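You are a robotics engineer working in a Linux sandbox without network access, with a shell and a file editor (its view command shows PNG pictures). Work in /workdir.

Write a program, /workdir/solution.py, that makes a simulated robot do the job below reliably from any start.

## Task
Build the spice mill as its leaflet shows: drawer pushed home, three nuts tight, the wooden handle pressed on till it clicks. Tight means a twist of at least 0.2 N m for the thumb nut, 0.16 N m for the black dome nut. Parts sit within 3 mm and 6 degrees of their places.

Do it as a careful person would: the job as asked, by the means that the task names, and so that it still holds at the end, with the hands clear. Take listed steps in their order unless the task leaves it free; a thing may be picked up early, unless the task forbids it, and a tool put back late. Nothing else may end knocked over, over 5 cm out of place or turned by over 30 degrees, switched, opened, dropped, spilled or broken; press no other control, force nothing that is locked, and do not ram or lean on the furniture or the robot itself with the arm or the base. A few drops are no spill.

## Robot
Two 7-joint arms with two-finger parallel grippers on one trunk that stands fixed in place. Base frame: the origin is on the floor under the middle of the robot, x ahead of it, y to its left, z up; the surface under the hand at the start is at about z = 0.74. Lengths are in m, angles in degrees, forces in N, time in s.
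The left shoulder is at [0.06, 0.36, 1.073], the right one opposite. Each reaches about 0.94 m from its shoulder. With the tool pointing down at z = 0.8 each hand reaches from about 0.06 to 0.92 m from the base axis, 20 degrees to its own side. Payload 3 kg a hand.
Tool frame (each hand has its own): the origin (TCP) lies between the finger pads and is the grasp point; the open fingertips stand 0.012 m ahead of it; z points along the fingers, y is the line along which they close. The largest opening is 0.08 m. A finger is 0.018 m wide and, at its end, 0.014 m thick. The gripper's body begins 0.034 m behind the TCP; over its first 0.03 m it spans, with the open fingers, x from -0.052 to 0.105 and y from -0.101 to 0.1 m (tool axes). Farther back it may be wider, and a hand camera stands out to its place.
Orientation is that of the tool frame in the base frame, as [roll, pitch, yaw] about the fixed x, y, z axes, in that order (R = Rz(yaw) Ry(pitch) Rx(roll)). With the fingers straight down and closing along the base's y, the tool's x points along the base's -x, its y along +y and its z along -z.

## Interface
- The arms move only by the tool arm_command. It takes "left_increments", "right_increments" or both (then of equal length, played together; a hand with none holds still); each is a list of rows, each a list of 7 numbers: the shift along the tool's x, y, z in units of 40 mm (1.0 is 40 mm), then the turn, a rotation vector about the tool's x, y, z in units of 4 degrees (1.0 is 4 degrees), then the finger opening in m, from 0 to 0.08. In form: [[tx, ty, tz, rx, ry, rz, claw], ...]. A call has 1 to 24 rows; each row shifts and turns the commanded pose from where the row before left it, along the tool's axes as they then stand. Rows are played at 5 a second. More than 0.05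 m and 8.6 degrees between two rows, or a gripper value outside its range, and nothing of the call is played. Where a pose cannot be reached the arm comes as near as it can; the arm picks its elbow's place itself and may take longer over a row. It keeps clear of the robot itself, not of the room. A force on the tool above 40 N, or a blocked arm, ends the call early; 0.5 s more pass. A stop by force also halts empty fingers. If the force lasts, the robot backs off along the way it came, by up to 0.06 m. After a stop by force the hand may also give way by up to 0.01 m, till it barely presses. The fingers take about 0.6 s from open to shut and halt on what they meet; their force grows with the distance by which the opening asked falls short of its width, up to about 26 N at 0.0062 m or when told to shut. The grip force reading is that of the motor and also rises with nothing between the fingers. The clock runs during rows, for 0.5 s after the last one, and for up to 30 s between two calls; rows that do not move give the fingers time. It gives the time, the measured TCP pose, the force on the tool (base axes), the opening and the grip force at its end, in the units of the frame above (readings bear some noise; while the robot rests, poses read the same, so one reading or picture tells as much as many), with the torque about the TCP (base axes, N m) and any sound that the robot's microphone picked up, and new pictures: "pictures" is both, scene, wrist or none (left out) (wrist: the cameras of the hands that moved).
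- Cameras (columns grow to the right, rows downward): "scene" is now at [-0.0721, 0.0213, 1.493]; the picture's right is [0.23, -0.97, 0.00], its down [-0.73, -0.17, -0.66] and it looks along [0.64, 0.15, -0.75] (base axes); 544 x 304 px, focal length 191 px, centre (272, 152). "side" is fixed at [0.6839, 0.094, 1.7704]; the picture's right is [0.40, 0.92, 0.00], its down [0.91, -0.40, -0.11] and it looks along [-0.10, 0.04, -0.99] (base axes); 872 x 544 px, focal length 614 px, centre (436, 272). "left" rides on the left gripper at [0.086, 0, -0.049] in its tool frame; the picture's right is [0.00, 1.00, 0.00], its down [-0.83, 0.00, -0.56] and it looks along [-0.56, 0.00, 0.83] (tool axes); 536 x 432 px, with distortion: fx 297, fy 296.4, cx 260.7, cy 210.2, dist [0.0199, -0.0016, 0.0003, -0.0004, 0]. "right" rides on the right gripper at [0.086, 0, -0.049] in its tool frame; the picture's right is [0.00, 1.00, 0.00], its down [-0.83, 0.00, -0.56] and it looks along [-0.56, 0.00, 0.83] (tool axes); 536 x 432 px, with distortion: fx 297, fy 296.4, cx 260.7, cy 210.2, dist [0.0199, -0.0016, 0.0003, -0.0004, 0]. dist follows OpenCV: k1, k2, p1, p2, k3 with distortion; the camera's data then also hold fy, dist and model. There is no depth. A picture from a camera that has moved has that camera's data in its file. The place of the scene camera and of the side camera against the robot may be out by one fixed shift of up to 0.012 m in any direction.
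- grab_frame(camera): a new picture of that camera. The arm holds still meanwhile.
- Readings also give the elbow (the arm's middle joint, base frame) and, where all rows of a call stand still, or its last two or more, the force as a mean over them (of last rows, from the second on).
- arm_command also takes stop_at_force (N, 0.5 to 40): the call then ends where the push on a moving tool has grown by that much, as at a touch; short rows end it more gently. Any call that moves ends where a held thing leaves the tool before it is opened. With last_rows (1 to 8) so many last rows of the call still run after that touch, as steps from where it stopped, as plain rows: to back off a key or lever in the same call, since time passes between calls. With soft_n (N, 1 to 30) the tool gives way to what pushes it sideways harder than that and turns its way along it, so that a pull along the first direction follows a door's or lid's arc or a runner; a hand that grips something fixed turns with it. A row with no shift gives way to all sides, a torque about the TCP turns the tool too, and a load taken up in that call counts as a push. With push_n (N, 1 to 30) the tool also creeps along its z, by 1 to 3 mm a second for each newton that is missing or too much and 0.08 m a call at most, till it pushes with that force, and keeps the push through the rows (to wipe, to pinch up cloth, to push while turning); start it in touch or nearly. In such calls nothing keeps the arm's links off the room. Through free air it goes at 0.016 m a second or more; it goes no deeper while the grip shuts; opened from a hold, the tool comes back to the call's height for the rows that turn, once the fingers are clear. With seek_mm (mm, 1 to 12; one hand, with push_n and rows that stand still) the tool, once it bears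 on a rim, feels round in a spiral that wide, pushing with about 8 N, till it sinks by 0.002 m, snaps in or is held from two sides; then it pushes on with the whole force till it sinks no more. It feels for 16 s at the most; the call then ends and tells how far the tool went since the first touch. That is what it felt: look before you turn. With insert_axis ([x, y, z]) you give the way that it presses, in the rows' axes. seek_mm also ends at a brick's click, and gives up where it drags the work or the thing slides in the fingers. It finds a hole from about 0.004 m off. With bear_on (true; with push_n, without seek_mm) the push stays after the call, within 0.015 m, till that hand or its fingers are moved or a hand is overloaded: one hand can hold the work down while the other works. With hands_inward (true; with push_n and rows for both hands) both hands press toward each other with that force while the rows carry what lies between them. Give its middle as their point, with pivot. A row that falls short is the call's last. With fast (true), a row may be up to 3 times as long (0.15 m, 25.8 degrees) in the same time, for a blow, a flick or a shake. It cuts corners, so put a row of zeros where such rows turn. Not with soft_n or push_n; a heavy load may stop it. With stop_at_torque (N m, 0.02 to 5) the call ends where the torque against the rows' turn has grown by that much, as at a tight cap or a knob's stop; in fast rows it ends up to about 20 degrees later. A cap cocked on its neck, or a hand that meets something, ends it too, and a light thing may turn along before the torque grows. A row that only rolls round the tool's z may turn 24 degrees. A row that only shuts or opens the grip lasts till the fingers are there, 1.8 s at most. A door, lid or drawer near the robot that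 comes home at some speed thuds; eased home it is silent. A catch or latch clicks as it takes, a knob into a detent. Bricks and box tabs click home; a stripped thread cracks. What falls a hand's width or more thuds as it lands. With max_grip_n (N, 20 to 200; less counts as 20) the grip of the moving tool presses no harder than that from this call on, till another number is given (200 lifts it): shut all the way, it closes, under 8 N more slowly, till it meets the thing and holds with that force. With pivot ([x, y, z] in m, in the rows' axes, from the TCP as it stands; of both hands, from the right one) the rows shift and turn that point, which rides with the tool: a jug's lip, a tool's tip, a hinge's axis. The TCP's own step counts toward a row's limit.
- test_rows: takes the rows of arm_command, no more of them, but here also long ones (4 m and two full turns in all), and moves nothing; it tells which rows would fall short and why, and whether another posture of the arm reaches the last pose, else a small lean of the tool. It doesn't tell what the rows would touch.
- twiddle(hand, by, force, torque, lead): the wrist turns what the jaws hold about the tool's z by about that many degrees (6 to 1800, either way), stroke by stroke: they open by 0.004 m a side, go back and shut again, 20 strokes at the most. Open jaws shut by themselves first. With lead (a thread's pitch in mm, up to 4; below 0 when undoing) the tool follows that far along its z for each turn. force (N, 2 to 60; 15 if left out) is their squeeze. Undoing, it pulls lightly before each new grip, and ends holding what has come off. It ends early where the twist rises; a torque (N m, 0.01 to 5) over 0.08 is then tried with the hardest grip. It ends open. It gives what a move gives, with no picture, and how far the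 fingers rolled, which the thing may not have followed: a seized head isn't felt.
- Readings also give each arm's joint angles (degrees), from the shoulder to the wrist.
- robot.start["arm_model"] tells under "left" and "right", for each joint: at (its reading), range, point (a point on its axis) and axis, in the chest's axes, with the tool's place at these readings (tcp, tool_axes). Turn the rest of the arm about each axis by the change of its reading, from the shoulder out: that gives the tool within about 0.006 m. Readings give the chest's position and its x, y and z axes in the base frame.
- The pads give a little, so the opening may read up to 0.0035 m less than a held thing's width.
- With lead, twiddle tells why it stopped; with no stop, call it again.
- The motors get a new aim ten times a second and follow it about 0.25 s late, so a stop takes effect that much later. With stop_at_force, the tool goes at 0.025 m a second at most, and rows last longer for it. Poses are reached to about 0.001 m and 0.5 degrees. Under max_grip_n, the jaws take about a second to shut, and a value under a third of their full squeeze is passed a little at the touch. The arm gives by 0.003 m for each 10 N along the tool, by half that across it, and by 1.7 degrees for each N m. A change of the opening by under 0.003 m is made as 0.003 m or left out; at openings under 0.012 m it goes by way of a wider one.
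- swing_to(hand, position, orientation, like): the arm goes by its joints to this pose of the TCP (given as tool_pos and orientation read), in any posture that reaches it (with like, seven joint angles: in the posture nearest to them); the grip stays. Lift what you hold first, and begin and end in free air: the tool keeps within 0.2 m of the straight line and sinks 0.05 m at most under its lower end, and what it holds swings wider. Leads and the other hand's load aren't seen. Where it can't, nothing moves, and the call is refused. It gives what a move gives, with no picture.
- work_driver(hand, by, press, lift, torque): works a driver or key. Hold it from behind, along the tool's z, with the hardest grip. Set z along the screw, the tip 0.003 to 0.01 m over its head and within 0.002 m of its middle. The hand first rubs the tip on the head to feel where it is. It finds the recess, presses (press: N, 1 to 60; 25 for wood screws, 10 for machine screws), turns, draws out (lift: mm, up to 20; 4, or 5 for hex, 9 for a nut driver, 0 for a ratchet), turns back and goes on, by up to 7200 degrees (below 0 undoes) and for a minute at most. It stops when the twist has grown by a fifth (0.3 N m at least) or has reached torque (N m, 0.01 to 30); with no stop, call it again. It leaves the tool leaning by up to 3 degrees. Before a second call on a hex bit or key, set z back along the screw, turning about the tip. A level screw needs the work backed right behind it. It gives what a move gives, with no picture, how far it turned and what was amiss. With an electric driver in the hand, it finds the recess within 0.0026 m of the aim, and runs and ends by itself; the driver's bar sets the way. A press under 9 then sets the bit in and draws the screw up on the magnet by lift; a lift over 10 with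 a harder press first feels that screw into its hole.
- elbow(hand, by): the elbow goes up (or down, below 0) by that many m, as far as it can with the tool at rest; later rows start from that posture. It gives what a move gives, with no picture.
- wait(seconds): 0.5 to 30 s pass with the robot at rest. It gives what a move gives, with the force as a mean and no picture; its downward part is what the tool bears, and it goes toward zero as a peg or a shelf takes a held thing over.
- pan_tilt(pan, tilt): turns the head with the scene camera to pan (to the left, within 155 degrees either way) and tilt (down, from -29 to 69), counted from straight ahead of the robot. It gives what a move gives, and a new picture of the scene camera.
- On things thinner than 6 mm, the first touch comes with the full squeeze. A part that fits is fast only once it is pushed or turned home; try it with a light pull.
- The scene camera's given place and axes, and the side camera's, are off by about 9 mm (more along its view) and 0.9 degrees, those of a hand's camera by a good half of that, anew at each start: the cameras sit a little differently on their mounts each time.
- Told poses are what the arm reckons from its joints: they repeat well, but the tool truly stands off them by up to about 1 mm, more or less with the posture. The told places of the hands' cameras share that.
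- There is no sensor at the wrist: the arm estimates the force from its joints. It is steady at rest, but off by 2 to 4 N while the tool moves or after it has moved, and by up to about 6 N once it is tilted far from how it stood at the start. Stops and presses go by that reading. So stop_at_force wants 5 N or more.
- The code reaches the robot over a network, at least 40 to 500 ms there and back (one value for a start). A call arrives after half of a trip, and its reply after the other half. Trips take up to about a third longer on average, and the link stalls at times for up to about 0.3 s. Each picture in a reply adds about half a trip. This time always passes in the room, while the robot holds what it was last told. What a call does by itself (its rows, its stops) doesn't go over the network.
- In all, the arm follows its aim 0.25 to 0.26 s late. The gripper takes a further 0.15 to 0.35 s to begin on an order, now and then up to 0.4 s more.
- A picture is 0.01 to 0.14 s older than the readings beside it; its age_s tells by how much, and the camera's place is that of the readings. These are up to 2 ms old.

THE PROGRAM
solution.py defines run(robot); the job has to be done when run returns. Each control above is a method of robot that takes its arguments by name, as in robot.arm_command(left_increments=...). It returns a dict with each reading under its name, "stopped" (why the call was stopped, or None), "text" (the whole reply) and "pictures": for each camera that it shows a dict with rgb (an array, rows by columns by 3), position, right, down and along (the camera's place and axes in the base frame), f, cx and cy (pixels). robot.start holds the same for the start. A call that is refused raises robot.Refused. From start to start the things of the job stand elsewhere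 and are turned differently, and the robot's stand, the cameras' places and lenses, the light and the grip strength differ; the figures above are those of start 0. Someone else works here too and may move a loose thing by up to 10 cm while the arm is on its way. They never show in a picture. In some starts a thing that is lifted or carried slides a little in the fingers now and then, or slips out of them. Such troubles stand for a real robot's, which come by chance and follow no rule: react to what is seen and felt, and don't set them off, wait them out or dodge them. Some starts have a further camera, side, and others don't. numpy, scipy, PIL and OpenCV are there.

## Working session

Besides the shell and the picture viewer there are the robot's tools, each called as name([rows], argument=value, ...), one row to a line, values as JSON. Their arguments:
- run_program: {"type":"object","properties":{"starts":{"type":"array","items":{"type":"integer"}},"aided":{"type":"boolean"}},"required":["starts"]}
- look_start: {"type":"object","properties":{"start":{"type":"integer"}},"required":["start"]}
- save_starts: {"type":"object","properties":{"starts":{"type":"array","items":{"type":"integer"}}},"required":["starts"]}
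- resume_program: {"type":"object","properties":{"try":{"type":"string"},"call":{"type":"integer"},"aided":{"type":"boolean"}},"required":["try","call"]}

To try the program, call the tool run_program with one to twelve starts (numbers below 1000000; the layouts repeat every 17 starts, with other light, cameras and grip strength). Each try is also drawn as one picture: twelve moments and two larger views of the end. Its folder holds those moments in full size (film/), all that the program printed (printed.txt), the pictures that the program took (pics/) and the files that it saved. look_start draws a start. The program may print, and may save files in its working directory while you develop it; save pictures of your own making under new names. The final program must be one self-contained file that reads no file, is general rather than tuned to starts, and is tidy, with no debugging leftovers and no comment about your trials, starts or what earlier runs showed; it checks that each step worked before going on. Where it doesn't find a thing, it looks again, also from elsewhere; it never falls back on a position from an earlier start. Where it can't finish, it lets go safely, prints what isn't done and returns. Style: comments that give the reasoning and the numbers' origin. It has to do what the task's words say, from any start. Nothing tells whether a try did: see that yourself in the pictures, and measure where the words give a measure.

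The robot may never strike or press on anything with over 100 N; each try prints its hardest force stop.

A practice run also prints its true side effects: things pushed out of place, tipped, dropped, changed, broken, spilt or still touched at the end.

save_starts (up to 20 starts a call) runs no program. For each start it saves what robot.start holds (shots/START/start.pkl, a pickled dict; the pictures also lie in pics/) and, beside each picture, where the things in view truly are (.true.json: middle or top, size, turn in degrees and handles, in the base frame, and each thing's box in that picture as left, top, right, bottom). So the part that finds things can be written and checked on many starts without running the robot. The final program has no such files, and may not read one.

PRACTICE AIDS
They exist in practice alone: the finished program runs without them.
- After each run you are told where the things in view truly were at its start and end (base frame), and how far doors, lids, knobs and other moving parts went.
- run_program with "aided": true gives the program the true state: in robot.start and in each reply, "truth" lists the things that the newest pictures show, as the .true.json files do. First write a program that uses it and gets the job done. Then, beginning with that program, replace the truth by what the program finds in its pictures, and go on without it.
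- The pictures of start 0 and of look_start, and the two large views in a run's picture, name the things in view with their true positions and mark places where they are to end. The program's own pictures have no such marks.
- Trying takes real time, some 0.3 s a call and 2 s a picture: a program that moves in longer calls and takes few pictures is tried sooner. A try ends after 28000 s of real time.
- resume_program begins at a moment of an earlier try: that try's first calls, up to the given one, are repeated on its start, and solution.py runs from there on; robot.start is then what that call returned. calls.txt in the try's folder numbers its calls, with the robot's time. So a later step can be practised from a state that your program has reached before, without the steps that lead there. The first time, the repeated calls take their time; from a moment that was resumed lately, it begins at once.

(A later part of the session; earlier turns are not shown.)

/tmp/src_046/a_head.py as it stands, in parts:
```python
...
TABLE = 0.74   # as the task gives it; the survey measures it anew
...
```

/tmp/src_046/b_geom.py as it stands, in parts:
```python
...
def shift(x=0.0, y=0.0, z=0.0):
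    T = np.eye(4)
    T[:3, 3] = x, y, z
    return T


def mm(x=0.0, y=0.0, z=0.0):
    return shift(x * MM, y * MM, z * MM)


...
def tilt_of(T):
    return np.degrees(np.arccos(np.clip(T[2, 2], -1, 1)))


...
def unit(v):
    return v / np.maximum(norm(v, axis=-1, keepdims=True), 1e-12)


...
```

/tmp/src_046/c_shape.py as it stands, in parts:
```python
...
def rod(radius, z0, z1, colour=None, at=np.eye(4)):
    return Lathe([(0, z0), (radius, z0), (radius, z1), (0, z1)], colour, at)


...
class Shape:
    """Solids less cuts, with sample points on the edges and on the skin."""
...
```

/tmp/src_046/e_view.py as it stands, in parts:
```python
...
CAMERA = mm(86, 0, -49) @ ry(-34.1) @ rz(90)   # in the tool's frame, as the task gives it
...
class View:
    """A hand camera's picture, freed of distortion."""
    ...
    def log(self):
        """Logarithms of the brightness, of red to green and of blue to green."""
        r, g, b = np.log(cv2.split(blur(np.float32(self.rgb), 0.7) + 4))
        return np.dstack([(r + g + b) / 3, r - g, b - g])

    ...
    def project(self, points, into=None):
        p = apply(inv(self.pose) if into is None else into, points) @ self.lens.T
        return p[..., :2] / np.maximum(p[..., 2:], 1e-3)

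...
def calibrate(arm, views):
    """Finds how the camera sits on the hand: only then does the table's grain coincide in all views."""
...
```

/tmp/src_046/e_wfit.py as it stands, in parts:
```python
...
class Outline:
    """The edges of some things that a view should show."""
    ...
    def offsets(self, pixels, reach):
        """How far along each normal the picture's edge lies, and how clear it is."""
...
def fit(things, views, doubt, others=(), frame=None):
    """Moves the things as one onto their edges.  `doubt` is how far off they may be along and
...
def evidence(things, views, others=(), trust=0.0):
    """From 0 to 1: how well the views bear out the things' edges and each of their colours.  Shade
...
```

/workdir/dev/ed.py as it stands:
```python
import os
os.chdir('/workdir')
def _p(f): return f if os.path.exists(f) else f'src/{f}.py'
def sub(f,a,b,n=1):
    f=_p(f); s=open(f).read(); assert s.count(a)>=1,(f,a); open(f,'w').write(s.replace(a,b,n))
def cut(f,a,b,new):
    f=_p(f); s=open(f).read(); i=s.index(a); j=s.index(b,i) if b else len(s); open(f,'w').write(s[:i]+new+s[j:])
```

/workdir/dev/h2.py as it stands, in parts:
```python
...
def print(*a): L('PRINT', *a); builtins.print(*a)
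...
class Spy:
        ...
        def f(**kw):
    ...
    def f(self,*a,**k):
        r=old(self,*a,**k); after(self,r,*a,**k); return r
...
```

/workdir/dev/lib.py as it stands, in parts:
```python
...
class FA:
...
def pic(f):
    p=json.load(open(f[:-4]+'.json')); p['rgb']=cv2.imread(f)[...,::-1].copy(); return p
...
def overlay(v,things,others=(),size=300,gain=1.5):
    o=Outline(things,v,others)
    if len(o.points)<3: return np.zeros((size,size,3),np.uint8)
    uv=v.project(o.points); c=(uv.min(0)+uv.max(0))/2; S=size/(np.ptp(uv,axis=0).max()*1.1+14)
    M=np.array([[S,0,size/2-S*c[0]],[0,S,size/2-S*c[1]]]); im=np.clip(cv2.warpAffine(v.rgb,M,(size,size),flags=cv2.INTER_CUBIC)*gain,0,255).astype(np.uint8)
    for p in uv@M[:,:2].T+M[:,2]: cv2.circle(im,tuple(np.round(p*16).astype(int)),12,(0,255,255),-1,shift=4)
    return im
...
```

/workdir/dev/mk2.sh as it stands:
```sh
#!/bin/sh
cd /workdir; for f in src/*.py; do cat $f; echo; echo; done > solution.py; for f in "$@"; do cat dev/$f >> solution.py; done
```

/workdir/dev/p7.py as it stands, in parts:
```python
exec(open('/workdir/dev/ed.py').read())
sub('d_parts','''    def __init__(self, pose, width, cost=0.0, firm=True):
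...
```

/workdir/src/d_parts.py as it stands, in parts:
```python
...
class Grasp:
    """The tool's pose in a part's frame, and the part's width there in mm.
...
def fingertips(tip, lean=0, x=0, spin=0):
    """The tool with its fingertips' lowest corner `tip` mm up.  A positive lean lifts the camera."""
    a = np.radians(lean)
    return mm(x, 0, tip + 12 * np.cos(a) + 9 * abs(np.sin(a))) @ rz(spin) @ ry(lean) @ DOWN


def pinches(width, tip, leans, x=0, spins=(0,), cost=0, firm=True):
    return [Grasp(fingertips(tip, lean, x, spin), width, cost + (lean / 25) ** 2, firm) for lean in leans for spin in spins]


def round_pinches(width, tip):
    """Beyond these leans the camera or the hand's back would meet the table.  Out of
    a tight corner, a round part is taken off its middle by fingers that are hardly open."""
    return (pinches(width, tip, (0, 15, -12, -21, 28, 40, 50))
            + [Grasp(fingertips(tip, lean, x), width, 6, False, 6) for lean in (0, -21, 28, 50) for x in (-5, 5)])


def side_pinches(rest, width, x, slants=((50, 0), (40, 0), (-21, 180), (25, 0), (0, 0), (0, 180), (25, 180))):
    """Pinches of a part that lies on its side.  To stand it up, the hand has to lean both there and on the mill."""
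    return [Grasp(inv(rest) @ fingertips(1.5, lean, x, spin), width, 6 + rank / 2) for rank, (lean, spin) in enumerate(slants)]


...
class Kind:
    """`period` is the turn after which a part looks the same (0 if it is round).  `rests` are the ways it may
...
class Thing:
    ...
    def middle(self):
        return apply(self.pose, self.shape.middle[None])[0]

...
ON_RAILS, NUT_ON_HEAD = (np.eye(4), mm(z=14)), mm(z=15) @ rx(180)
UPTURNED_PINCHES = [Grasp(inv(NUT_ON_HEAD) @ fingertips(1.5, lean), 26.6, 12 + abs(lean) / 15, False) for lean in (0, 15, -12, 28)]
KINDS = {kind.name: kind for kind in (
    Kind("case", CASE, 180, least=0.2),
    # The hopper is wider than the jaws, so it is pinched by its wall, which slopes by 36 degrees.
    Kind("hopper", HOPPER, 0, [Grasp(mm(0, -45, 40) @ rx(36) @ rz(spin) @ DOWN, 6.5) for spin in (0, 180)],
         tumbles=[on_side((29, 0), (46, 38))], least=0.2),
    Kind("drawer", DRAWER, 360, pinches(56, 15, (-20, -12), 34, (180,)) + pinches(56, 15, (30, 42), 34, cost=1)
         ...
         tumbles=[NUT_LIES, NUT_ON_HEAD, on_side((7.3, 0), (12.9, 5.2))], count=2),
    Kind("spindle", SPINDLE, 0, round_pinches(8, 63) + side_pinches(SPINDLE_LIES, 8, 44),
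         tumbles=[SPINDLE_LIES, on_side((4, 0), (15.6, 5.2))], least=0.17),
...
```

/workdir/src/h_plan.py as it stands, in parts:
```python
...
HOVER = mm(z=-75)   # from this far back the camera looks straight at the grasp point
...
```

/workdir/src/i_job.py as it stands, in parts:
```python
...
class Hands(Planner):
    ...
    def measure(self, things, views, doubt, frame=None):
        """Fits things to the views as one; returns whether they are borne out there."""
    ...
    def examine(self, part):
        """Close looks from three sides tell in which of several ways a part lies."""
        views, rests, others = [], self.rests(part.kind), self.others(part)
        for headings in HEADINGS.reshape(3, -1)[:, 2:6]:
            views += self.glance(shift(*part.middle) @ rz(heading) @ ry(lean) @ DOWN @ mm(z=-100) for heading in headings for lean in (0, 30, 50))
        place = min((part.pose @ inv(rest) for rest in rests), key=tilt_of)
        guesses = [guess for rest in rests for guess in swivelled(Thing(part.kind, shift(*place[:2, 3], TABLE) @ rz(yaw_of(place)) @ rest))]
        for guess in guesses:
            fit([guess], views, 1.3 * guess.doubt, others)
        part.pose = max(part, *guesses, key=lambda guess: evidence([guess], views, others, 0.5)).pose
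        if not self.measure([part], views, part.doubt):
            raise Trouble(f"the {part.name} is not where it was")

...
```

View /workdir/runs/053_start4/film.png

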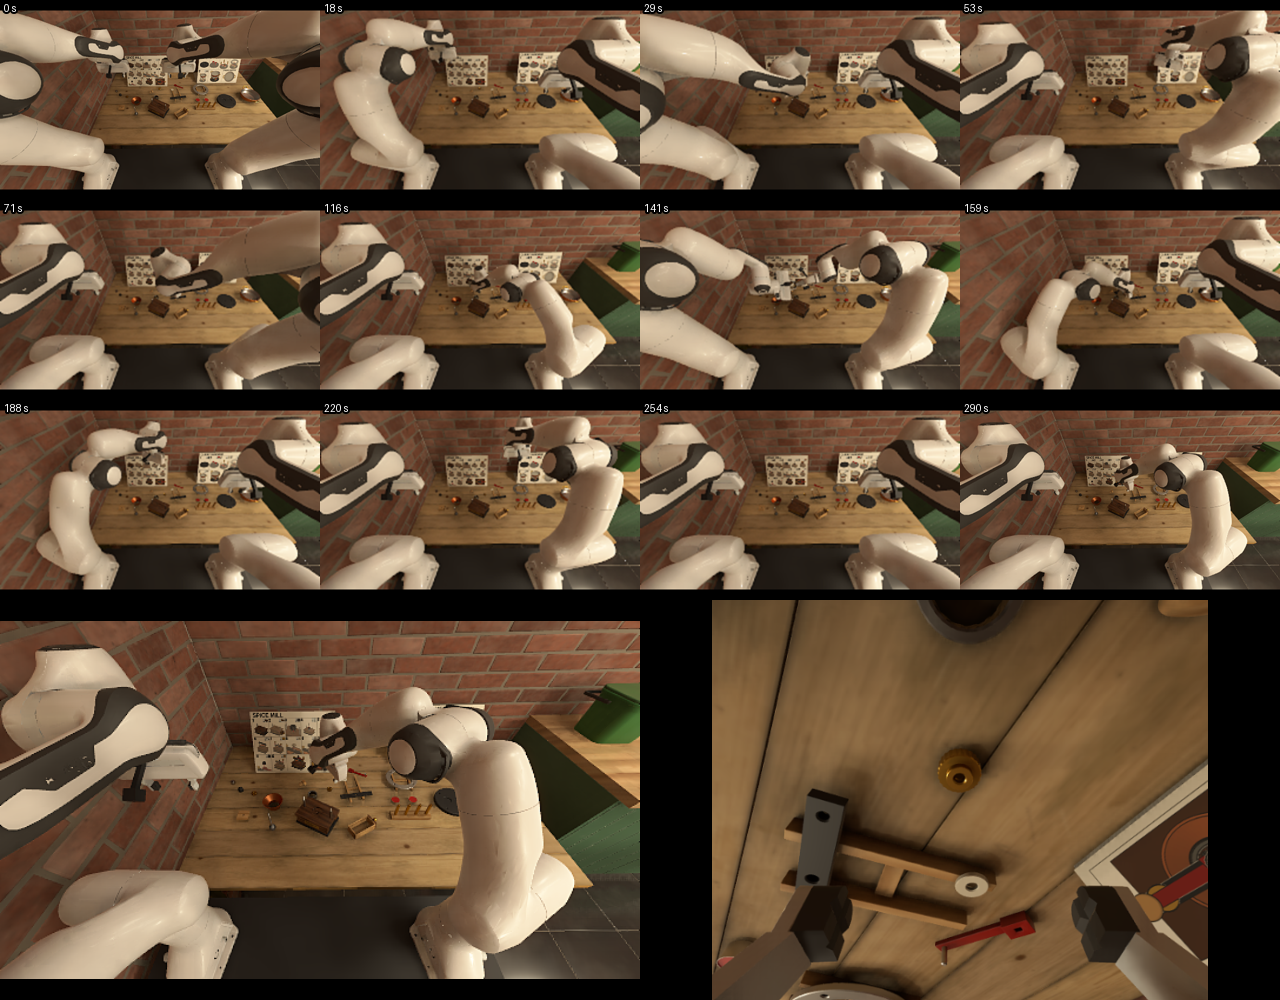

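```bash
cd /workdir; ls dev | tr '\n' ' '; echo; cat dev/w1.py; cat dev/lib.py 2>/dev/null | head -60; ls runs/053_start4/pics | grep png | tail -8 | tr '\n' ' '; ls runs/053_start9/pics | grep png | tail -10 | tr '\n' ' '; cat runs/053_start4/pics/$(ls runs/053_start4/pics | grep json | tail -1) | head -c 700
```

```text
base0.py c1.py c2.py c3.py cal.py e1.py ed.py emb.py f1.py f2.py f3.py fit0.py fk.py g1.py g2.py g3.py gaps.py gchk.py h1.py h2.py hd.py head0.py ih.py ih2.py k.py kin0.py lib.py m0.py m1.py m2.py m3.py m4.py m5.py mem.py mk.sh mk2.sh o1.py o2.py o3.py o_state.py old_wfit.py op1.py p1.py p2.py p3.py p4.py p5.py p6.py p7.py parts0.py plot.py q.py s1.py s2.py s3.py short.sh sim.py simall.sh st1.py sv.py t1.py t10.py t11.py t12.py t13.py t14.py t15.py t16.py t17.py t18.py t2.py t3.py t4.py t40.py t5.py t6.py t7.py t8.py t9.py tr.py tv.py u.py v1.py v10.py v11.py v12.py v13.py v15.py v16.py v17.py v18.py v2.py v20.py v21.py v22.py v23.py v3.py v4.py v5.py v6.py v7.py v8.py v9.py w1.py w2.py w3.py x1.py 
# overlay single-view fits of a run:  python w1.py RUN [call numbers]
exec(open('/workdir/dev/lib.py').read())
def load_run(run):
    run=glob.glob(f'/workdir/runs/{run}*')[0] if not run.startswith('/') else run
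    pics=[f for f in sorted(glob.glob(run+'/pics/*.png'),key=lambda f:int(os.path.basename(f).split('_')[0])) if not os.path.basename(f).startswith('000')]
    grabs=[int(l.split()[0]) for l in open(run+'/calls.txt') if 'grab_frame' in l]
    st=ld(sorted(glob.glob(run+'/state*.pkl'))[0]); out=[]
    for e in ld(run+'/views.pkl'):
        n,side,P,things,T0=e[:5]; x=e[5] if len(e)>5 else {}
        a=FA(side); a.mount,a.cast=st['arms'][side=='right'][:2]; a.opening=x.get('opening',.066)
        v=View(pic(pics[len(pics)-len(grabs)+grabs.index(n)]),a)
        out.append((n,v,[Thing(KINDS[k],T) for k,T in things],[Thing(KINDS[k],T) for k,T in x.get('others',[])],T0))
    return out
def whole(v,things,others,gain=1.3):
    im=np.clip(v.rgb*gain,0,255).astype(np.uint8); im[v.clear==0]//=2
    o=Outline(things,v,others)
    for p in v.project(o.points): cv2.circle(im,tuple(np.round(p*16).astype(int)),10,(0,255,255),-1,shift=4)
    return im
def parts_of(thing,v,others=()):
    o=Outline([thing],v,others); e=o.support(np.eye(4)[None])[0]/(o.weights.sum()+30)
    p,c=skin_toward(thing,v.eye); s=v.shows(p)&~hidden(p,v.eye,[thing,*others]); col=sample(v.colour,v.project(p[s])[None])[0]; out=f'edge {e:.2f}'
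    for n in set(c[s]): k=list(COLOURS)[n]; x=col[c[s]==n]; out+=f' | {k} n{len(x)} like {likeness(x,*COLOURS[k]).mean():.2f} med {np.median(x,0).round(2).tolist()}'
    return out
if __name__=='__main__':
    R=load_run(sys.argv[1]); want=[int(a) for a in sys.argv[2:]]; ims=[]
    for n,v,things,others,T0 in R:
        if n in want or not want:
            print(n,things[0].name,parts_of(things[0],v,others+things[1:])); im=whole(v,things,others); cv2.putText(im,f'{n} {things[0].name}',(5,20),0,.6,(255,255,255),2); ims.append(im)
    while len(ims)%3: ims.append(ims[0]*0)
    cv2.imwrite('/workdir/pics/w1.png',np.vstack([np.hstack(ims[i:i+3]) for i in range(0,len(ims),3)])[...,::-1])
import glob,json,time,sys,os,pickle
from u import ld,montage,truth,start,offset
for f in sorted(glob.glob('/workdir/src/*.py')):
    if os.path.basename(f)[0] in globals().get('ONLY','abcdefgh'): exec(compile(open(f).read(),f,'exec'))
RUNS={int(r.split('start')[1]):r for r in sorted(glob.glob('/workdir/runs/02[013]_*'))+open('/workdir/cache/runs.txt').read().split()}
class FA:
    def __init__(s,side): s.side=side; s.mount=np.eye(4); s.opening=.08; s.wood=np.zeros(3)
def pic(f):
    p=json.load(open(f[:-4]+'.json')); p['rgb']=cv2.imread(f)[...,::-1].copy(); return p
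def survey(s,cal=True):
    out={}
    for h in('left','right'):
        a=FA(h); fn=f'/workdir/cache/mount_{s}_{h}.npy'
        if cal and os.path.exists(fn): a.mount=np.load(fn)
        out[h]=(a,[View(pic(f),a) for f in sorted(glob.glob(RUNS[s]+f'/pics/*_{h}.png'))[1:12]])
        a.cast=np.median([v.log[::4,::4,1:] for v in out[h][1]],(0,1,2))
    return out
VERB=False
class Th:
    def __init__(s,name,shape,pose): s.name,s.shape,s.pose=name,shape,pose
SH={'mill case':CASE,'mill drawer':DRAWER,'grinding ring':RING,'mill spindle':SPINDLE,'copper hopper':HOPPER,'bridge bar':BAR,'nylon washer':WASHER,'steel collar':COLLAR,'red crank':CRANK,'thumb nut':NUT,'black dome nut':DOME,'wooden crank handle':HANDLE,'mill parts rest':REST,'spindle holder':HOLDER}
def truths(s):
    out=[]
    for t in truth(s):
        if t['name'] in SH:
            sh=SH[t['name']]; out.append(Th(t['name'],sh,shift(*t['centre'])@rz(t['yaw'])@shift(*-sh.middle))); out[-1].t=t
    return out
def overlay(v,things,others=(),size=300,gain=1.5):
    o=Outline(things,v,others)
    if len(o.points)<3: return np.zeros((size,size,3),np.uint8)
    uv=v.project(o.points); c=(uv.min(0)+uv.max(0))/2; S=size/(np.ptp(uv,axis=0).max()*1.1+14)
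    M=np.array([[S,0,size/2-S*c[0]],[0,S,size/2-S*c[1]]]); im=np.clip(cv2.warpAffine(v.rgb,M,(size,size),flags=cv2.INTER_CUBIC)*gain,0,255).astype(np.uint8)
    for p in uv@M[:,:2].T+M[:,2]: cv2.circle(im,tuple(np.round(p*16).astype(int)),12,(0,255,255),-1,shift=4)
    return im
def nearest(V,t,n=4):
    c=apply(t.pose,t.shape.middle[None]); return sorted([v for v in V if v.shows(c)[0]],key=lambda v:norm(v.eye-c[0]))[:n]
NM={'case':'mill case','drawer':'mill drawer','ring':'grinding ring','spindle':'mill spindle','hopper':'copper hopper','bar':'bridge bar','washer':'nylon washer','collar':'steel collar','crank':'red crank','nut':'thumb nut','dome':'black dome nut','handle':'wooden crank handle','rest':'mill parts rest','holder':'spindle holder'}
def off(s,t):
    d=[norm(np.array(x['centre'])-t.middle)*1e3 for x in truth(s) if x['name']==NM[t.name]]; return min(d) if d else -1
def found(s): return [Thing(KINDS[n],T) for n,T in ld(f'/workdir/cache/found{s}.pkl')]
138_right.png 141_right.png 145_left.png 147_left.png 149_left.png 152_left.png 155_right.png 158_right.png 140_right.png 142_right.png 146_left.png 151_left.png 154_left.png 158_right.png 161_left.png 164_left.png 167_left.png 191_right.png {"position": [0.6244, 0.0353, 0.896], "right": [0.8657, 0.5007, -0.0003], "down": [0.4138, -0.715, 0.5634], "along": [0.2818, -0.4879, -0.8261], "f": 297.0, "cx": 260.7, "cy": 210.2, "fy": 296.4, "dist": [0.0199, -0.0016, 0.0003, -0.0004, 0], "model": "radial", "age_s": 0.026}
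```

```bash
cd /workdir/dev; cat > nu.py <<'EOF'
exec(open('/workdir/dev/lib.py').read())
def runviews(run):
    pics=[f for f in sorted(glob.glob(run+'/pics/*.png'),key=lambda f:int(os.path.basename(f).split('_')[0])) if not os.path.basename(f).startswith('000')]
    A={h:FA(h) for h in('left','right')}; V=[View(pic(f),A[f[:-4].split('_')[-1]]) for f in pics]
    for a in A.values(): calibrate(a,[v for v in V[:22] if v.arm is a])
    return V
ims=[]
for run,sets in(('053_start4',[(-6,-3),(-3,None)]),('053_start9',[(-8,-5),(-5,-2)])):
    V=runviews('/workdir/runs/'+run)
    for a,b in sets:
        vs=V[a:b]
        if len(vs)<3: continue
        # where the views' axes through HOVER meet
        P=np.mean([(v.told@inv(CAMERA)@mm(z=100))[:3,3] for v in vs],0); out=[]
        for rest in KINDS['nut'].rests+KINDS['nut'].tumbles[1:2]:
            g=Thing(KINDS['nut'],shift(*P[:2],TABLE)@rest); fit([g],vs,1.3*g.doubt)
            out.append([round(evidence([g],[v],(),.5),2) for v in vs]+[round(evidence([g],vs,(),.5),3)]); ims+=[overlay(v,[g],size=200) for v in vs]
        print(run,P.round(3),out,[round(np.degrees(np.arccos(unit(v.eye-P)[2]))) for v in vs])
cv2.imwrite('/workdir/pics/nu.png',np.vstack([np.hstack(ims[i:i+6]) for i in range(0,len(ims),6)])[...,::-1])
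EOF
timeout 500 python3 nu.py; grep -n grab ../runs/053_start9/calls.txt | tail -10 | tr '\n' ' '
```

```text
053_start4 [0.641 0.33  0.746] [[np.float64(0.66), np.float64(0.77), np.float64(0.79), np.float64(0.779)], [np.float64(0.27), np.float64(0.67), np.float64(0.68), np.float64(0.611)]] [30, 2, 2]
053_start4 [ 0.667 -0.039  0.747] [[np.float64(0.44), np.float64(0.67), np.float64(0.22), np.float64(0.529)], [np.float64(0.36), np.float64(0.68), np.float64(0.38), np.float64(0.521)]] [2, 1, 29]
053_start9 [0.8   0.375 0.747] [[np.float64(0.36), np.float64(0.73), np.float64(0.34), np.float64(0.617)], [np.float64(0.35), np.float64(0.65), np.float64(0.39), np.float64(0.544)]] [30, 1, 30]
053_start9 [0.44  0.056 0.747] [[np.float64(0.19), np.float64(0.2), np.float64(0.7), np.float64(0.527)], [np.float64(0.3), np.float64(0.41), np.float64(0.65), np.float64(0.561)]] [31, 30, 1]
116:116 222.8 s grab_frame 118:118 225.8 s grab_frame 121:121 252.0 s grab_frame 125:125 261.3 s grab_frame 128:128 269.4 s grab_frame 131:131 281.8 s grab_frame 134:134 290.6 s grab_frame 136:136 295.4 s grab_frame 139:139 304.9 s grab_frame 159:159 355.8 s grab_frame 
```

View /workdir/pics/nu.png

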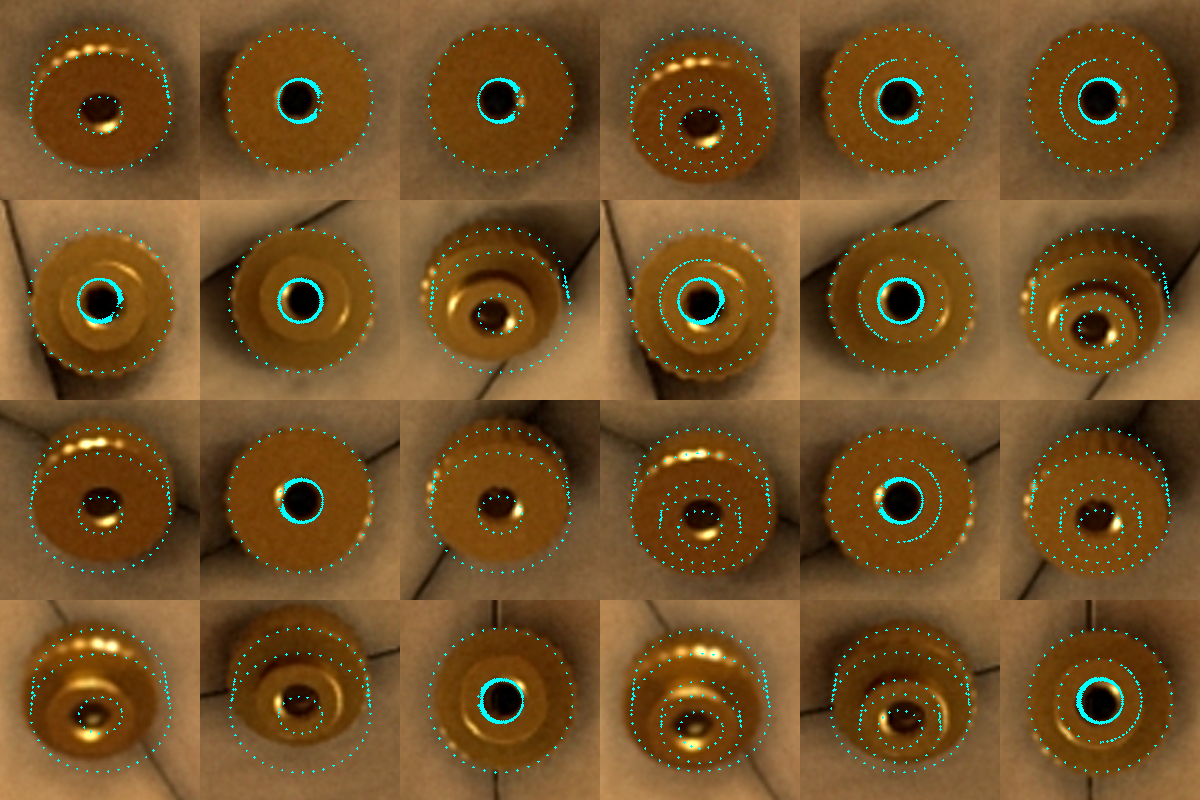

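```bash
cd /workdir/dev; cat > nu.py <<'EOF'
exec(open('/workdir/dev/lib.py').read())
def runviews(run):
    pics=[f for f in sorted(glob.glob(run+'/pics/*.png'),key=lambda f:int(os.path.basename(f).split('_')[0])) if not os.path.basename(f).startswith('000')]
    A={h:FA(h) for h in('left','right')}; V=[View(pic(f),A[f[:-4].split('_')[-1]]) for f in pics]
    for a in A.values(): calibrate(a,[v for v in V[:22] if v.arm is a])
    return V
ims=[]
for run,sets in(('053_start4',[(-6,-3),(-3,None)]),('053_start9',[(-8,-5),(-5,-2)])):
    V=runviews('/workdir/runs/'+run)
    for a,b in sets:
        vs=V[a:b]
        P=np.mean([(v.told@inv(CAMERA)@mm(z=100))[:3,3] for v in vs],0); out=[]
        for rest in KINDS['nut'].rests+KINDS['nut'].tumbles[1:2]:
            g=Thing(KINDS['nut'],shift(*P[:2],TABLE)@rest); fit([g],vs,1.3*g.doubt); e=[]
            for v in vs:
                h=Thing(g.kind,g.pose); t=time.time(); fit([h],[v],(1,1,0,0,0,0)); e.append(float(round(evidence([h],[v],(),.5),2))); ims.append(overlay(v,[h],size=200))
            out.append((e,round(sum(e),2)))
        print(run,out,round(time.time()-t,2))
cv2.imwrite('/workdir/pics/nu.png',np.vstack([np.hstack(ims[i:i+6]) for i in range(0,len(ims),6)])[...,::-1])
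EOF
timeout 500 python3 nu.py
```

```text
053_start4 [([0.67, 0.77, 0.79], 2.23), ([0.38, 0.68, 0.68], 1.74)] 4.72
053_start4 [([0.71, 0.71, 0.58], 2.0), ([0.63, 0.69, 0.58], 1.9)] 0.29
053_start9 [([0.62, 0.75, 0.65], 2.02), ([0.39, 0.64, 0.41], 1.44)] 0.38
053_start9 [([0.56, 0.47, 0.69], 1.72), ([0.51, 0.58, 0.63], 1.72)] 5.37
```

View /workdir/pics/nu.png

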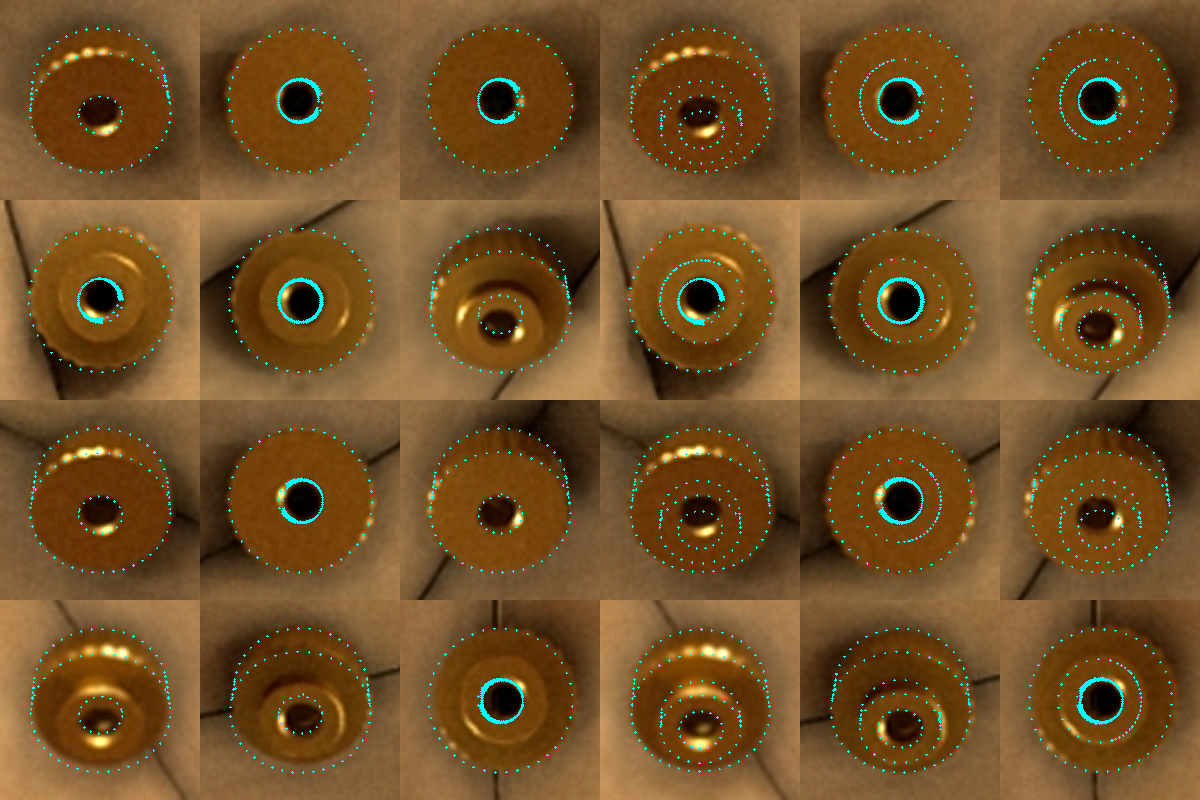

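```bash
cd /workdir/dev; cat > nu.py <<'EOF'
exec(open('/workdir/dev/lib.py').read())
def runviews(run):
    pics=[f for f in sorted(glob.glob(run+'/pics/*.png'),key=lambda f:int(os.path.basename(f).split('_')[0])) if not os.path.basename(f).startswith('000')]
    A={h:FA(h) for h in('left','right')}; V=[View(pic(f),A[f[:-4].split('_')[-1]]) for f in pics]
    for a in A.values(): calibrate(a,[v for v in V[:22] if v.arm is a])
    return V
NECK=Kind('neck',Shape([rod(7.3,14,15,'brass')],step=1),0)
for run,sets in(('053_start4',[(-6,-3),(-3,None)]),('053_start9',[(-8,-5),(-5,-2)])):
    V=runviews('/workdir/runs/'+run)
    for a,b in sets:
        vs=V[a:b]
        P=np.mean([(v.told@inv(CAMERA)@mm(z=100))[:3,3] for v in vs],0); out=[]
        for rest in KINDS['nut'].rests+KINDS['nut'].tumbles[1:2]:
            g=Thing(KINDS['nut'],shift(*P[:2],TABLE)@rest); fit([g],vs,1.3*g.doubt)
            n=Thing(NECK,shift(*g.middle[:2],TABLE)); e=[]; c=[]
            for v in vs:
                o=Outline([n],v,()); c.append(float(o.offsets(v.project(o.points),2)[1].mean().round(2)))
            print(run,a,tilt_of(rest),[float(round(evidence([n],[v],(),1),2)) for v in vs],round(evidence([n],vs,(),1),3),c)
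EOF
timeout 500 python3 nu.py
```

```text
053_start4 -6 0.0 [0.03, 0.02, 0.04] 0.035 [0.02, 0.02, 0.02]
053_start4 -6 180.0 [0.03, 0.02, 0.04] 0.035 [0.02, 0.02, 0.02]
053_start4 -3 0.0 [0.21, 0.36, 0.21] 0.298 [0.29, 0.4, 0.28]
053_start4 -3 180.0 [0.21, 0.41, 0.25] 0.325 [0.27, 0.43, 0.37]
053_start9 -8 0.0 [0.08, 0.01, 0.06] 0.05 [0.1, 0.0, 0.05]
053_start9 -8 180.0 [0.11, 0.01, 0.06] 0.064 [0.16, 0.01, 0.07]
053_start9 -5 0.0 [0.16, 0.3, 0.16] 0.232 [0.38, 0.43, 0.4]
053_start9 -5 180.0 [0.24, 0.33, 0.37] 0.367 [0.41, 0.42, 0.43]
```

```bash
cd /workdir; cat > /tmp/e3.py <<'EOF'
exec(open('/workdir/dev/ed.py').read())
sub('i_job','''        if not self.measure([part], views, part.doubt):
''','''        if part.name == "nut" and not 20 < tilt_of(part.pose) < 160:
            # Either way up its outline is much the same, so the neck's rim decides: it scores 0.3, a plain top 0.05.
            neck = Thing(NECK, shift(*part.middle[:2], TABLE))
            part.pose = neck.pose @ NUT_ON_HEAD if evidence([neck], views, others, 1) > 0.14 else neck.pose
        if not self.measure([part], views, part.doubt):
''')
sub('d_parts','''UPTURNED_PINCHES = [''','''NECK = Kind("neck", Shape([rod(7.3, 14, 15, "brass")], step=1), 0)   # the top of a nut that stands on its head
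UPTURNED_PINCHES = [''')
EOF
python3 /tmp/e3.py; python3 - <<'EOF'
import cv2,numpy as np,json
d='/workdir/runs/047_start53/pics/'
fs=['327_left','335_left','528_left','540_left','548_left','554_left']
ims=[cv2.imread(d+f+'.png') for f in fs]
for f in fs: j=json.load(open(d+f+'.json')); print(f,j['position'],j['along'])
cv2.imwrite('/workdir/pics/m.png',np.clip(np.vstack([np.hstack(ims[:3]),np.hstack(ims[3:])])*1.3,0,255).astype(np.uint8))
EOF
```

```text
327_left [0.8648, 0.4497, 0.9028] [0.2373, -0.1325, -0.9624]
335_left [0.4612, 0.2233, 1.0204] [-0.2538, -0.0916, -0.9629]
528_left [0.4336, -0.0256, 0.9012] [0.1368, 0.2399, -0.9611]
540_left [0.3801, 0.0537, 0.878] [0.4864, -0.2767, -0.8288]
548_left [0.3931, 0.2212, 0.9697] [0.5619, 0.0528, -0.8255]
554_left [0.393, 0.2223, 1.0275] [0.5623, 0.0475, -0.8255]
```

View /workdir/pics/m.png

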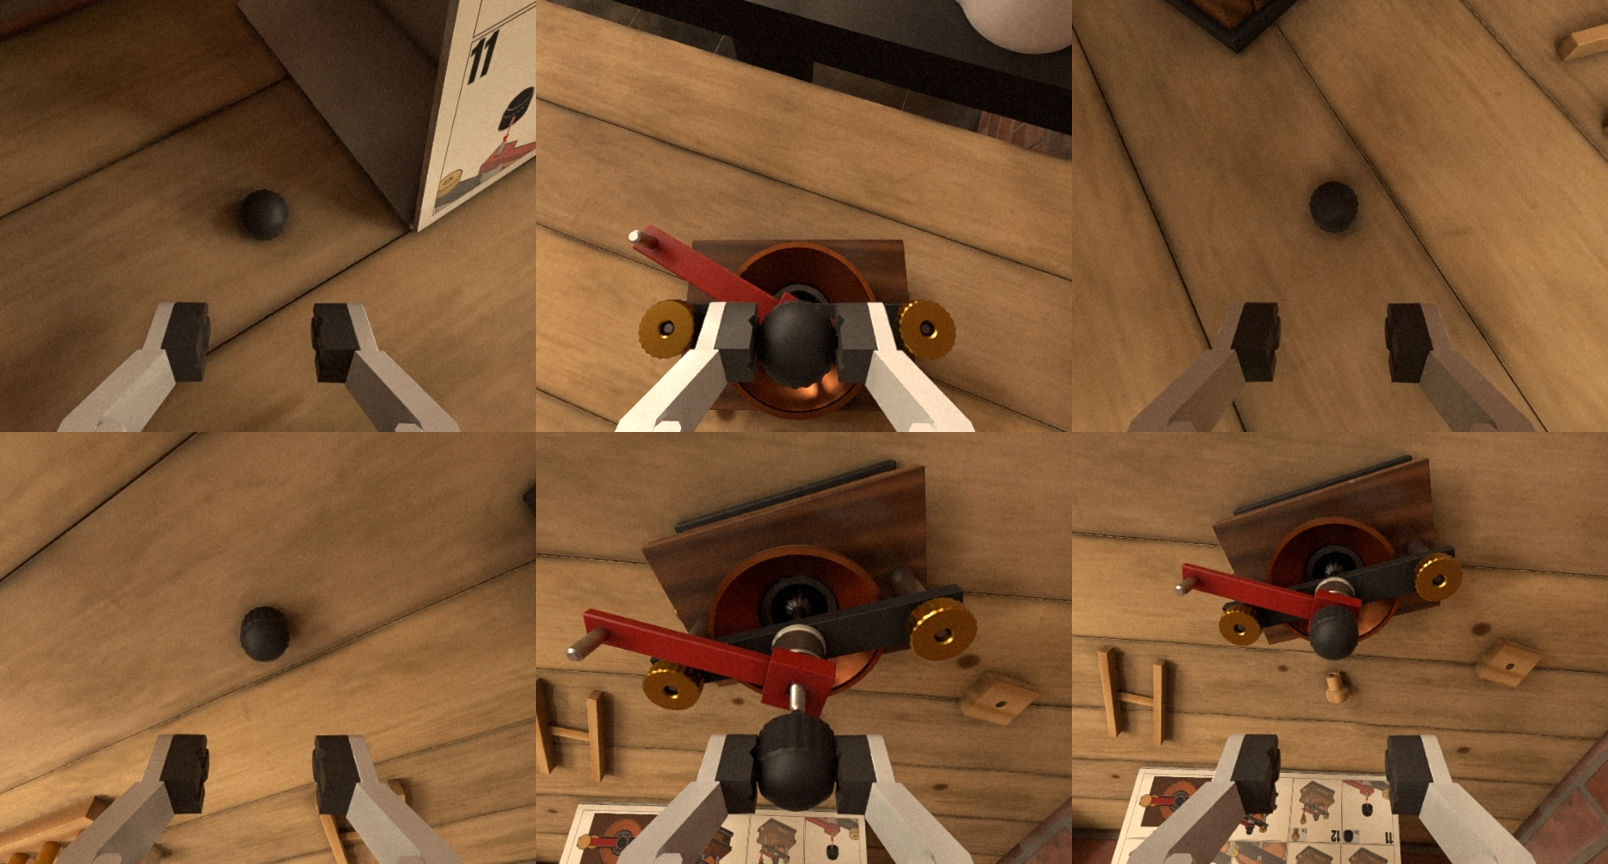

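```bash
cd /workdir; python3 - <<'EOF'
import glob,re,collections
D=collections.defaultdict(list)
for f in sorted(glob.glob('runs/04[2-6]_*/log.txt')):
    cur=None; ins=False
    for l in open(f):
        m=re.search(r'took (\w+) \w+ lean (\d+)',l)
        if m: cur=[m[1],int(m[2]),0]; ins=False; continue
        if cur and 'in hand' in l: ins=True; continue
        if cur and ins:
            if 'feel short' in l: cur[2]+=1
            elif 'measure' in l or 'PRINT' in l or l.startswith('=='):
                D[cur[0],round(cur[1]/5)*5].append(str(cur[2])+('F' if 'PRINT' in l else '')); cur=None
for k in sorted(D): print(k,' '.join(D[k]))
EOF
```

```text
('bar', 0) 1 1
('bar', 15) 0 0 1 0 13 1 0 1 0 0 1 0 1 1 1
('collar', 0) 1 1 1 1 0 1 1
('collar', 10) 1
('collar', 15) 1 1 1 1 1 1 1
('crank', 0) 12 2 2 1 2 2 1
('crank', 10) 10
('crank', 15) 6 2 2 12 1
('crank', 25) 2
('crank', 30) 2 62F
('dome', 0) 1 1 1 1 1 1 1 3 1 1 1
('dome', 10) 1
('dome', 40) 1
('dome', 50) 16 1
('drawer', 20) 0 0 0 1 1 1 17F 17F 17F 1 2 0 0 1 1 3 1 1 0 1 6
('handle', 0) 0 1 3 0
('handle', 10) 3 0 14 30
('handle', 25) 6 14 0 4 5
('handle', 40) 1 0
('hopper', 35) 1 1 1 1 1 1 1 1 1 1 1 1 1 1 1 1 1
('nut', 0) 4 2 5 1 1 1 1 6 13 1 5 1 6 1 2 1 1 1 1 4 1 1 2
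('nut', 10) 1 1 2 31F 5 5 1 1 6
('nut', 15) 1
('nut', 20) 4 3
('ring', 0) 1 1 1 1 1 6 1 1 1 1 1 1 1 1 1
('ring', 10) 1 1 1
('spindle', 0) 1 1 1 1 1 1 1 4 1 1 1 2 5
('spindle', 10) 3 1
('spindle', 40) 19 2 1
('washer', 0) 0 1 1 1 1 1 1 1 1 1 1 1
('washer', 35) 1 1 1
```

```bash
cd /workdir; cat > /tmp/e4.py <<'EOF'
exec(open('/workdir/dev/ed.py').read())
cut('d_parts','def round_pinches','def side_pinches',
'''def round_pinches(width, tip, tippy=False):
    """Beyond these leans the camera or the hand's back would meet the table.  At the steepest ones a part hides
    its seat from the camera, so it is put down and gripped anew unless it is `tippy`.
    Out of a tight corner, it is taken off its middle by fingers that are hardly open."""
    return (pinches(width, tip, (0, 15, -12, -21, 28)) + pinches(width, tip, (40, 50), firm=tippy)
            + [Grasp(fingertips(tip, lean, x), width, 6, False, 6) for lean in (0, -21, 28, 50) for x in (-5, 5)])


''')
sub('d_parts','round_pinches(8, 63)','round_pinches(8, 63, tippy=True)')
EOF
python3 /tmp/e4.py; cat dev/simall.sh; cat dev/short.sh; cd dev; timeout 570 sh simall.sh
```

```text
#!/bin/sh
cd /workdir/dev; export OMP_NUM_THREADS=1 OPENBLAS_NUM_THREADS=1; python sim.py 0 1 2 3 4 5 6 7 8 > /tmp/a.txt 2>&1 & python sim.py 9 10 11 12 13 14 15 16 > /tmp/b.txt 2>&1; wait; cat /tmp/a.txt /tmp/b.txt
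#!/bin/sh
# the unusual lines of a run's log
for d in /workdir/runs/$1*; do echo "## $(basename $d)"; awk '
/^==/ {step=$4; next}
/PRINT|REFUSED|case move|set down|survey missing \[.[a-z]|NO |Traceback/ {print step": "substr($0,1,150); next}
/feel short/ {if ($4>3) printf "%s:f%s ", step, $4; next}
/twiddle/ {printf "tw%s ", $NF; next}
/arm_command|swing_to/ {if ($0 !~ /torque/) print step": "substr($0,1,170); next}
/   crank / {last=$0}
END {print last}' $d/log.txt; done
Traceback (most recent call last):
  File "/workdir/dev/sim.py", line 116, in <module>
    elif a!='-v': dry(int(a),layout(int(a)))
                  ~~~^^^^^^^^^^^^^^^^^^^^^^^
  File "/workdir/dev/sim.py", line 105, in dry
    while left and B.persist(left[0]): left.pop(0)
                   ~~~~~~~~~^^^^^^^^^
  File "/workdir/src/j_build.py", line 272, in persist
    self.build(step)
    ~~~~~~~~~~^^^^^^
  File "/workdir/src/j_build.py", line 255, in build
    work(step)
    ~~~~^^^^^^
  File "/workdir/src/j_build.py", line 121, in tighten_nut
    self.screw(self.to_nut(self.relief(self.fitted("nut")), self.case @ step.seat, self.arms), step, self.spin)
    ~~~~~~~~~~^^^^^^^^^^^^^^^^^^^^^^^^^^^^^^^^^^^^^^^^^^^^^^^^^^^^^^^^^^^^^^^^^^^^^^^^^^^^^^^^^^^^^^^^^^^^^^^^^
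  File "/workdir/src/j_build.py", line 81, in screw
    tight = tighten(arm, nut)
  File "/workdir/src/j_build.py", line 105, in spin
    self.wind_back(arm)
    ~~~~~~~~~~~~~~^^^^^
  File "/workdir/src/j_build.py", line 98, in wind_back
    arm.rows(arm.tool @ rz(np.linspace(0, -back, 2 + int(abs(back) / 15))))
    ~~~~~~~~^^^^^^^^^^^^^^^^^^^^^^^^^^^^^^^^^^^^^^^^^^^^^^^^^^^^^^^^^^^^^^^
  File "/workdir/src/f_arm.py", line 167, in rows
    if self.call("arm_command", **{self.side + "_increments": rows[first:first + 24]}, **options):
       ~~~~~~~~~^^^^^^^^^^^^^^^^^^^^^^^^^^^^^^^^^^^^^^^^^^^^^^^^^^^^^^^^^^^^^^^^^^^^^^^^^^^^^^^^^
  File "/workdir/src/f_arm.py", line 139, in call
    self.reading = getattr(self.robot, control)(**arguments)
                   ~~~~~~~~~~~~~~~~~~~~~~~~~~~~^^^^^^^^^^^^^
  File "/workdir/dev/sim.py", line 21, in arm_command
    assert norm(r[:3])*.04<=.05 and norm(r[3:6])*4<=8.6,r
           ^^^^^^^^^^^^^^^^^^^^^^^^^^^^^^^^^^^^^^^^^^^^
AssertionError: [3.469446951953614e-16, -2.7755575615628914e-15, 0.0, 2.076126439677182e-32, 0.0, -3.555555555555556, 0.0366]
Traceback (most recent call last):
  File "/workdir/dev/sim.py", line 116, in <module>
    elif a!='-v': dry(int(a),layout(int(a)))
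                  ~~~^^^^^^^^^^^^^^^^^^^^^^^
  File "/workdir/dev/sim.py", line 105, in dry
    while left and B.persist(left[0]): left.pop(0)
                   ~~~~~~~~~^^^^^^^^^
  File "/workdir/src/j_build.py", line 272, in persist
    self.build(step)
    ~~~~~~~~~~^^^^^^
  File "/workdir/src/j_build.py", line 255, in build
    work(step)
    ~~~~^^^^^^
  File "/workdir/src/j_build.py", line 121, in tighten_nut
    self.screw(self.to_nut(self.relief(self.fitted("nut")), self.case @ step.seat, self.arms), step, self.spin)
    ~~~~~~~~~~^^^^^^^^^^^^^^^^^^^^^^^^^^^^^^^^^^^^^^^^^^^^^^^^^^^^^^^^^^^^^^^^^^^^^^^^^^^^^^^^^^^^^^^^^^^^^^^^^
  File "/workdir/src/j_build.py", line 81, in screw
    tight = tighten(arm, nut)
  File "/workdir/src/j_build.py", line 105, in spin
    self.wind_back(arm)
    ~~~~~~~~~~~~~~^^^^^
  File "/workdir/src/j_build.py", line 98, in wind_back
    arm.rows(arm.tool @ rz(np.linspace(0, -back, 2 + int(abs(back) / 15))))
    ~~~~~~~~^^^^^^^^^^^^^^^^^^^^^^^^^^^^^^^^^^^^^^^^^^^^^^^^^^^^^^^^^^^^^^^
  File "/workdir/src/f_arm.py", line 167, in rows
    if self.call("arm_command", **{self.side + "_increments": rows[first:first + 24]}, **options):
       ~~~~~~~~~^^^^^^^^^^^^^^^^^^^^^^^^^^^^^^^^^^^^^^^^^^^^^^^^^^^^^^^^^^^^^^^^^^^^^^^^^^^^^^^^^
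  File "/workdir/src/f_arm.py", line 139, in call
    self.reading = getattr(self.robot, control)(**arguments)
                   ~~~~~~~~~~~~~~~~~~~~~~~~~~~~^^^^^^^^^^^^^
  File "/workdir/dev/sim.py", line 21, in arm_command
    assert norm(r[:3])*.04<=.05 and norm(r[3:6])*4<=8.6,r
           ^^^^^^^^^^^^^^^^^^^^^^^^^^^^^^^^^^^^^^^^^^^^
AssertionError: [1.3877787807814457e-15, 0.0, 0.0, 7.59775991372383e-32, 0.0, -3.3333333333333313, 0.0366]
```

```bash
cd /workdir/dev; sed -i 's/norm(r\[3:6\])\*4<=8.6,r/norm(r[3:6])*4<=(24 if norm(r[:5])<1e-9 else 8.6),r/' sim.py; grep -n "twiddle" -A4 sim.py | head -12; (sh simall.sh > /tmp/simall.txt 2>&1; echo done >> /tmp/simall.txt) & sleep 560; cat /tmp/a.txt /tmp/b.txt | cut -c1-220
```

```text
32:    def twiddle(s,hand,by,**k): s.put(hand,mm(z=-by/360)@s.T[hand]); s.R['fingers rolled']=by; s.R['stopped']='the twist rose'; return s.R
33-    def wait(s,seconds):
34-        for h in s.K: s.R[h+'_mean force']=[0,0,0]
35-        s.waited=0; return s.R
36-def why(P,p,goals,back,wig):
0 OK 129s h0.29 case [0.58 0.08] -80 -> [0.6  0.12] -135; ASIDE crank [0.44 0.11]; az60; az-0
1 OK 94s h0.27 case [0.51 0.05] -165 -> [0.48 0.05] 30; ASIDE drawer [0.4  0.21]; via1; az30; ASIDE handle [0.67 0.  ]; az0
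2 OK 41s h0.32 via1; via1; edge; via1; ASIDE dome [0.45 0.01]; az105; az-0
3 OK 51s h0.27 ASIDE drawer [0.32 0.07]; ASIDE crank [0.4  0.03]; az30; az0
4 OK 55s h0.29 ASIDE drawer [0.34 0.13]; az60; az-0
5 OK 95s h0.36 case [ 0.51 -0.02] 1 -> [ 0.5  -0.06] 75; az-120; az-0
9 OK 144s h0.29 case [0.62 0.1 ] -115 -> [0.54 0.11] -90; ASIDE crank [0.35 0.03]; az30; ASIDE handle [ 0.41 -0.04]; az0
10 OK 124s h0.26 case [0.58 0.18] -96 -> [0.57 0.18] -105; ASIDE crank [0.44 0.06]; az30; az-0
11 OK 81s h0.36 case [0.55 0.23] 20 -> [0.48 0.23] 15; via1; az45; edge; az0
12 OK 64s h0.24 case [0.49 0.13] 59 -> [0.39 0.05] 45; az30; az-0
13 OK 28s h0.27 ASIDE drawer [0.61 0.07]; edge; az-45; az-0
14 OK 78s h0.42 case [0.63 0.18] 0 -> [0.59 0.2 ] -60; ASIDE drawer [0.38 0.13]; via1; az-30; az-0
15 OK 29s h0.32 ASIDE crank [0.62 0.14]; !no nut is in sight.; edge; via1; via1; az45; az0
```

```bash
cd /workdir; sleep 60; cut -c1-220 /tmp/simall.txt; dev/mk2.sh h2.py; cp -r src /tmp/src_054
```

```text
0 OK 129s h0.29 case [0.58 0.08] -80 -> [0.6  0.12] -135; ASIDE crank [0.44 0.11]; az60; az-0
1 OK 94s h0.27 case [0.51 0.05] -165 -> [0.48 0.05] 30; ASIDE drawer [0.4  0.21]; via1; az30; ASIDE handle [0.67 0.  ]; az0
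2 OK 41s h0.32 via1; via1; edge; via1; ASIDE dome [0.45 0.01]; az105; az-0
3 OK 51s h0.27 ASIDE drawer [0.32 0.07]; ASIDE crank [0.4  0.03]; az30; az0
4 OK 55s h0.29 ASIDE drawer [0.34 0.13]; az60; az-0
5 OK 95s h0.36 case [ 0.51 -0.02] 1 -> [ 0.5  -0.06] 75; az-120; az-0
6 OK 96s h0.36 case [0.55 0.09] 6 -> [0.47 0.12] 60; ASIDE drawer [ 0.39 -0.12]; edge; via1; az-120; az0
7 OK 85s h0.32 case [0.73 0.12] -13 -> [0.69 0.14] -120; az45; az-0
8 OK 85s h0.27 case [0.6  0.12] -86 -> [0.4  0.14] -90; az30; az0; via1
9 OK 144s h0.29 case [0.62 0.1 ] -115 -> [0.54 0.11] -90; ASIDE crank [0.35 0.03]; az30; ASIDE handle [ 0.41 -0.04]; az0
10 OK 124s h0.26 case [0.58 0.18] -96 -> [0.57 0.18] -105; ASIDE crank [0.44 0.06]; az30; az-0
11 OK 81s h0.36 case [0.55 0.23] 20 -> [0.48 0.23] 15; via1; az45; edge; az0
12 OK 64s h0.24 case [0.49 0.13] 59 -> [0.39 0.05] 45; az30; az-0
13 OK 28s h0.27 ASIDE drawer [0.61 0.07]; edge; az-45; az-0
14 OK 78s h0.42 case [0.63 0.18] 0 -> [0.59 0.2 ] -60; ASIDE drawer [0.38 0.13]; via1; az-30; az-0
15 OK 29s h0.32 ASIDE crank [0.62 0.14]; !no nut is in sight.; edge; via1; via1; az45; az0
16 OK 56s h0.32 case [0.63 0.22] 96 -> [0.6  0.29] -105; ASIDE crank [ 0.44 -0.03]; !no nut is in sight.; az30; az-0
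done
```

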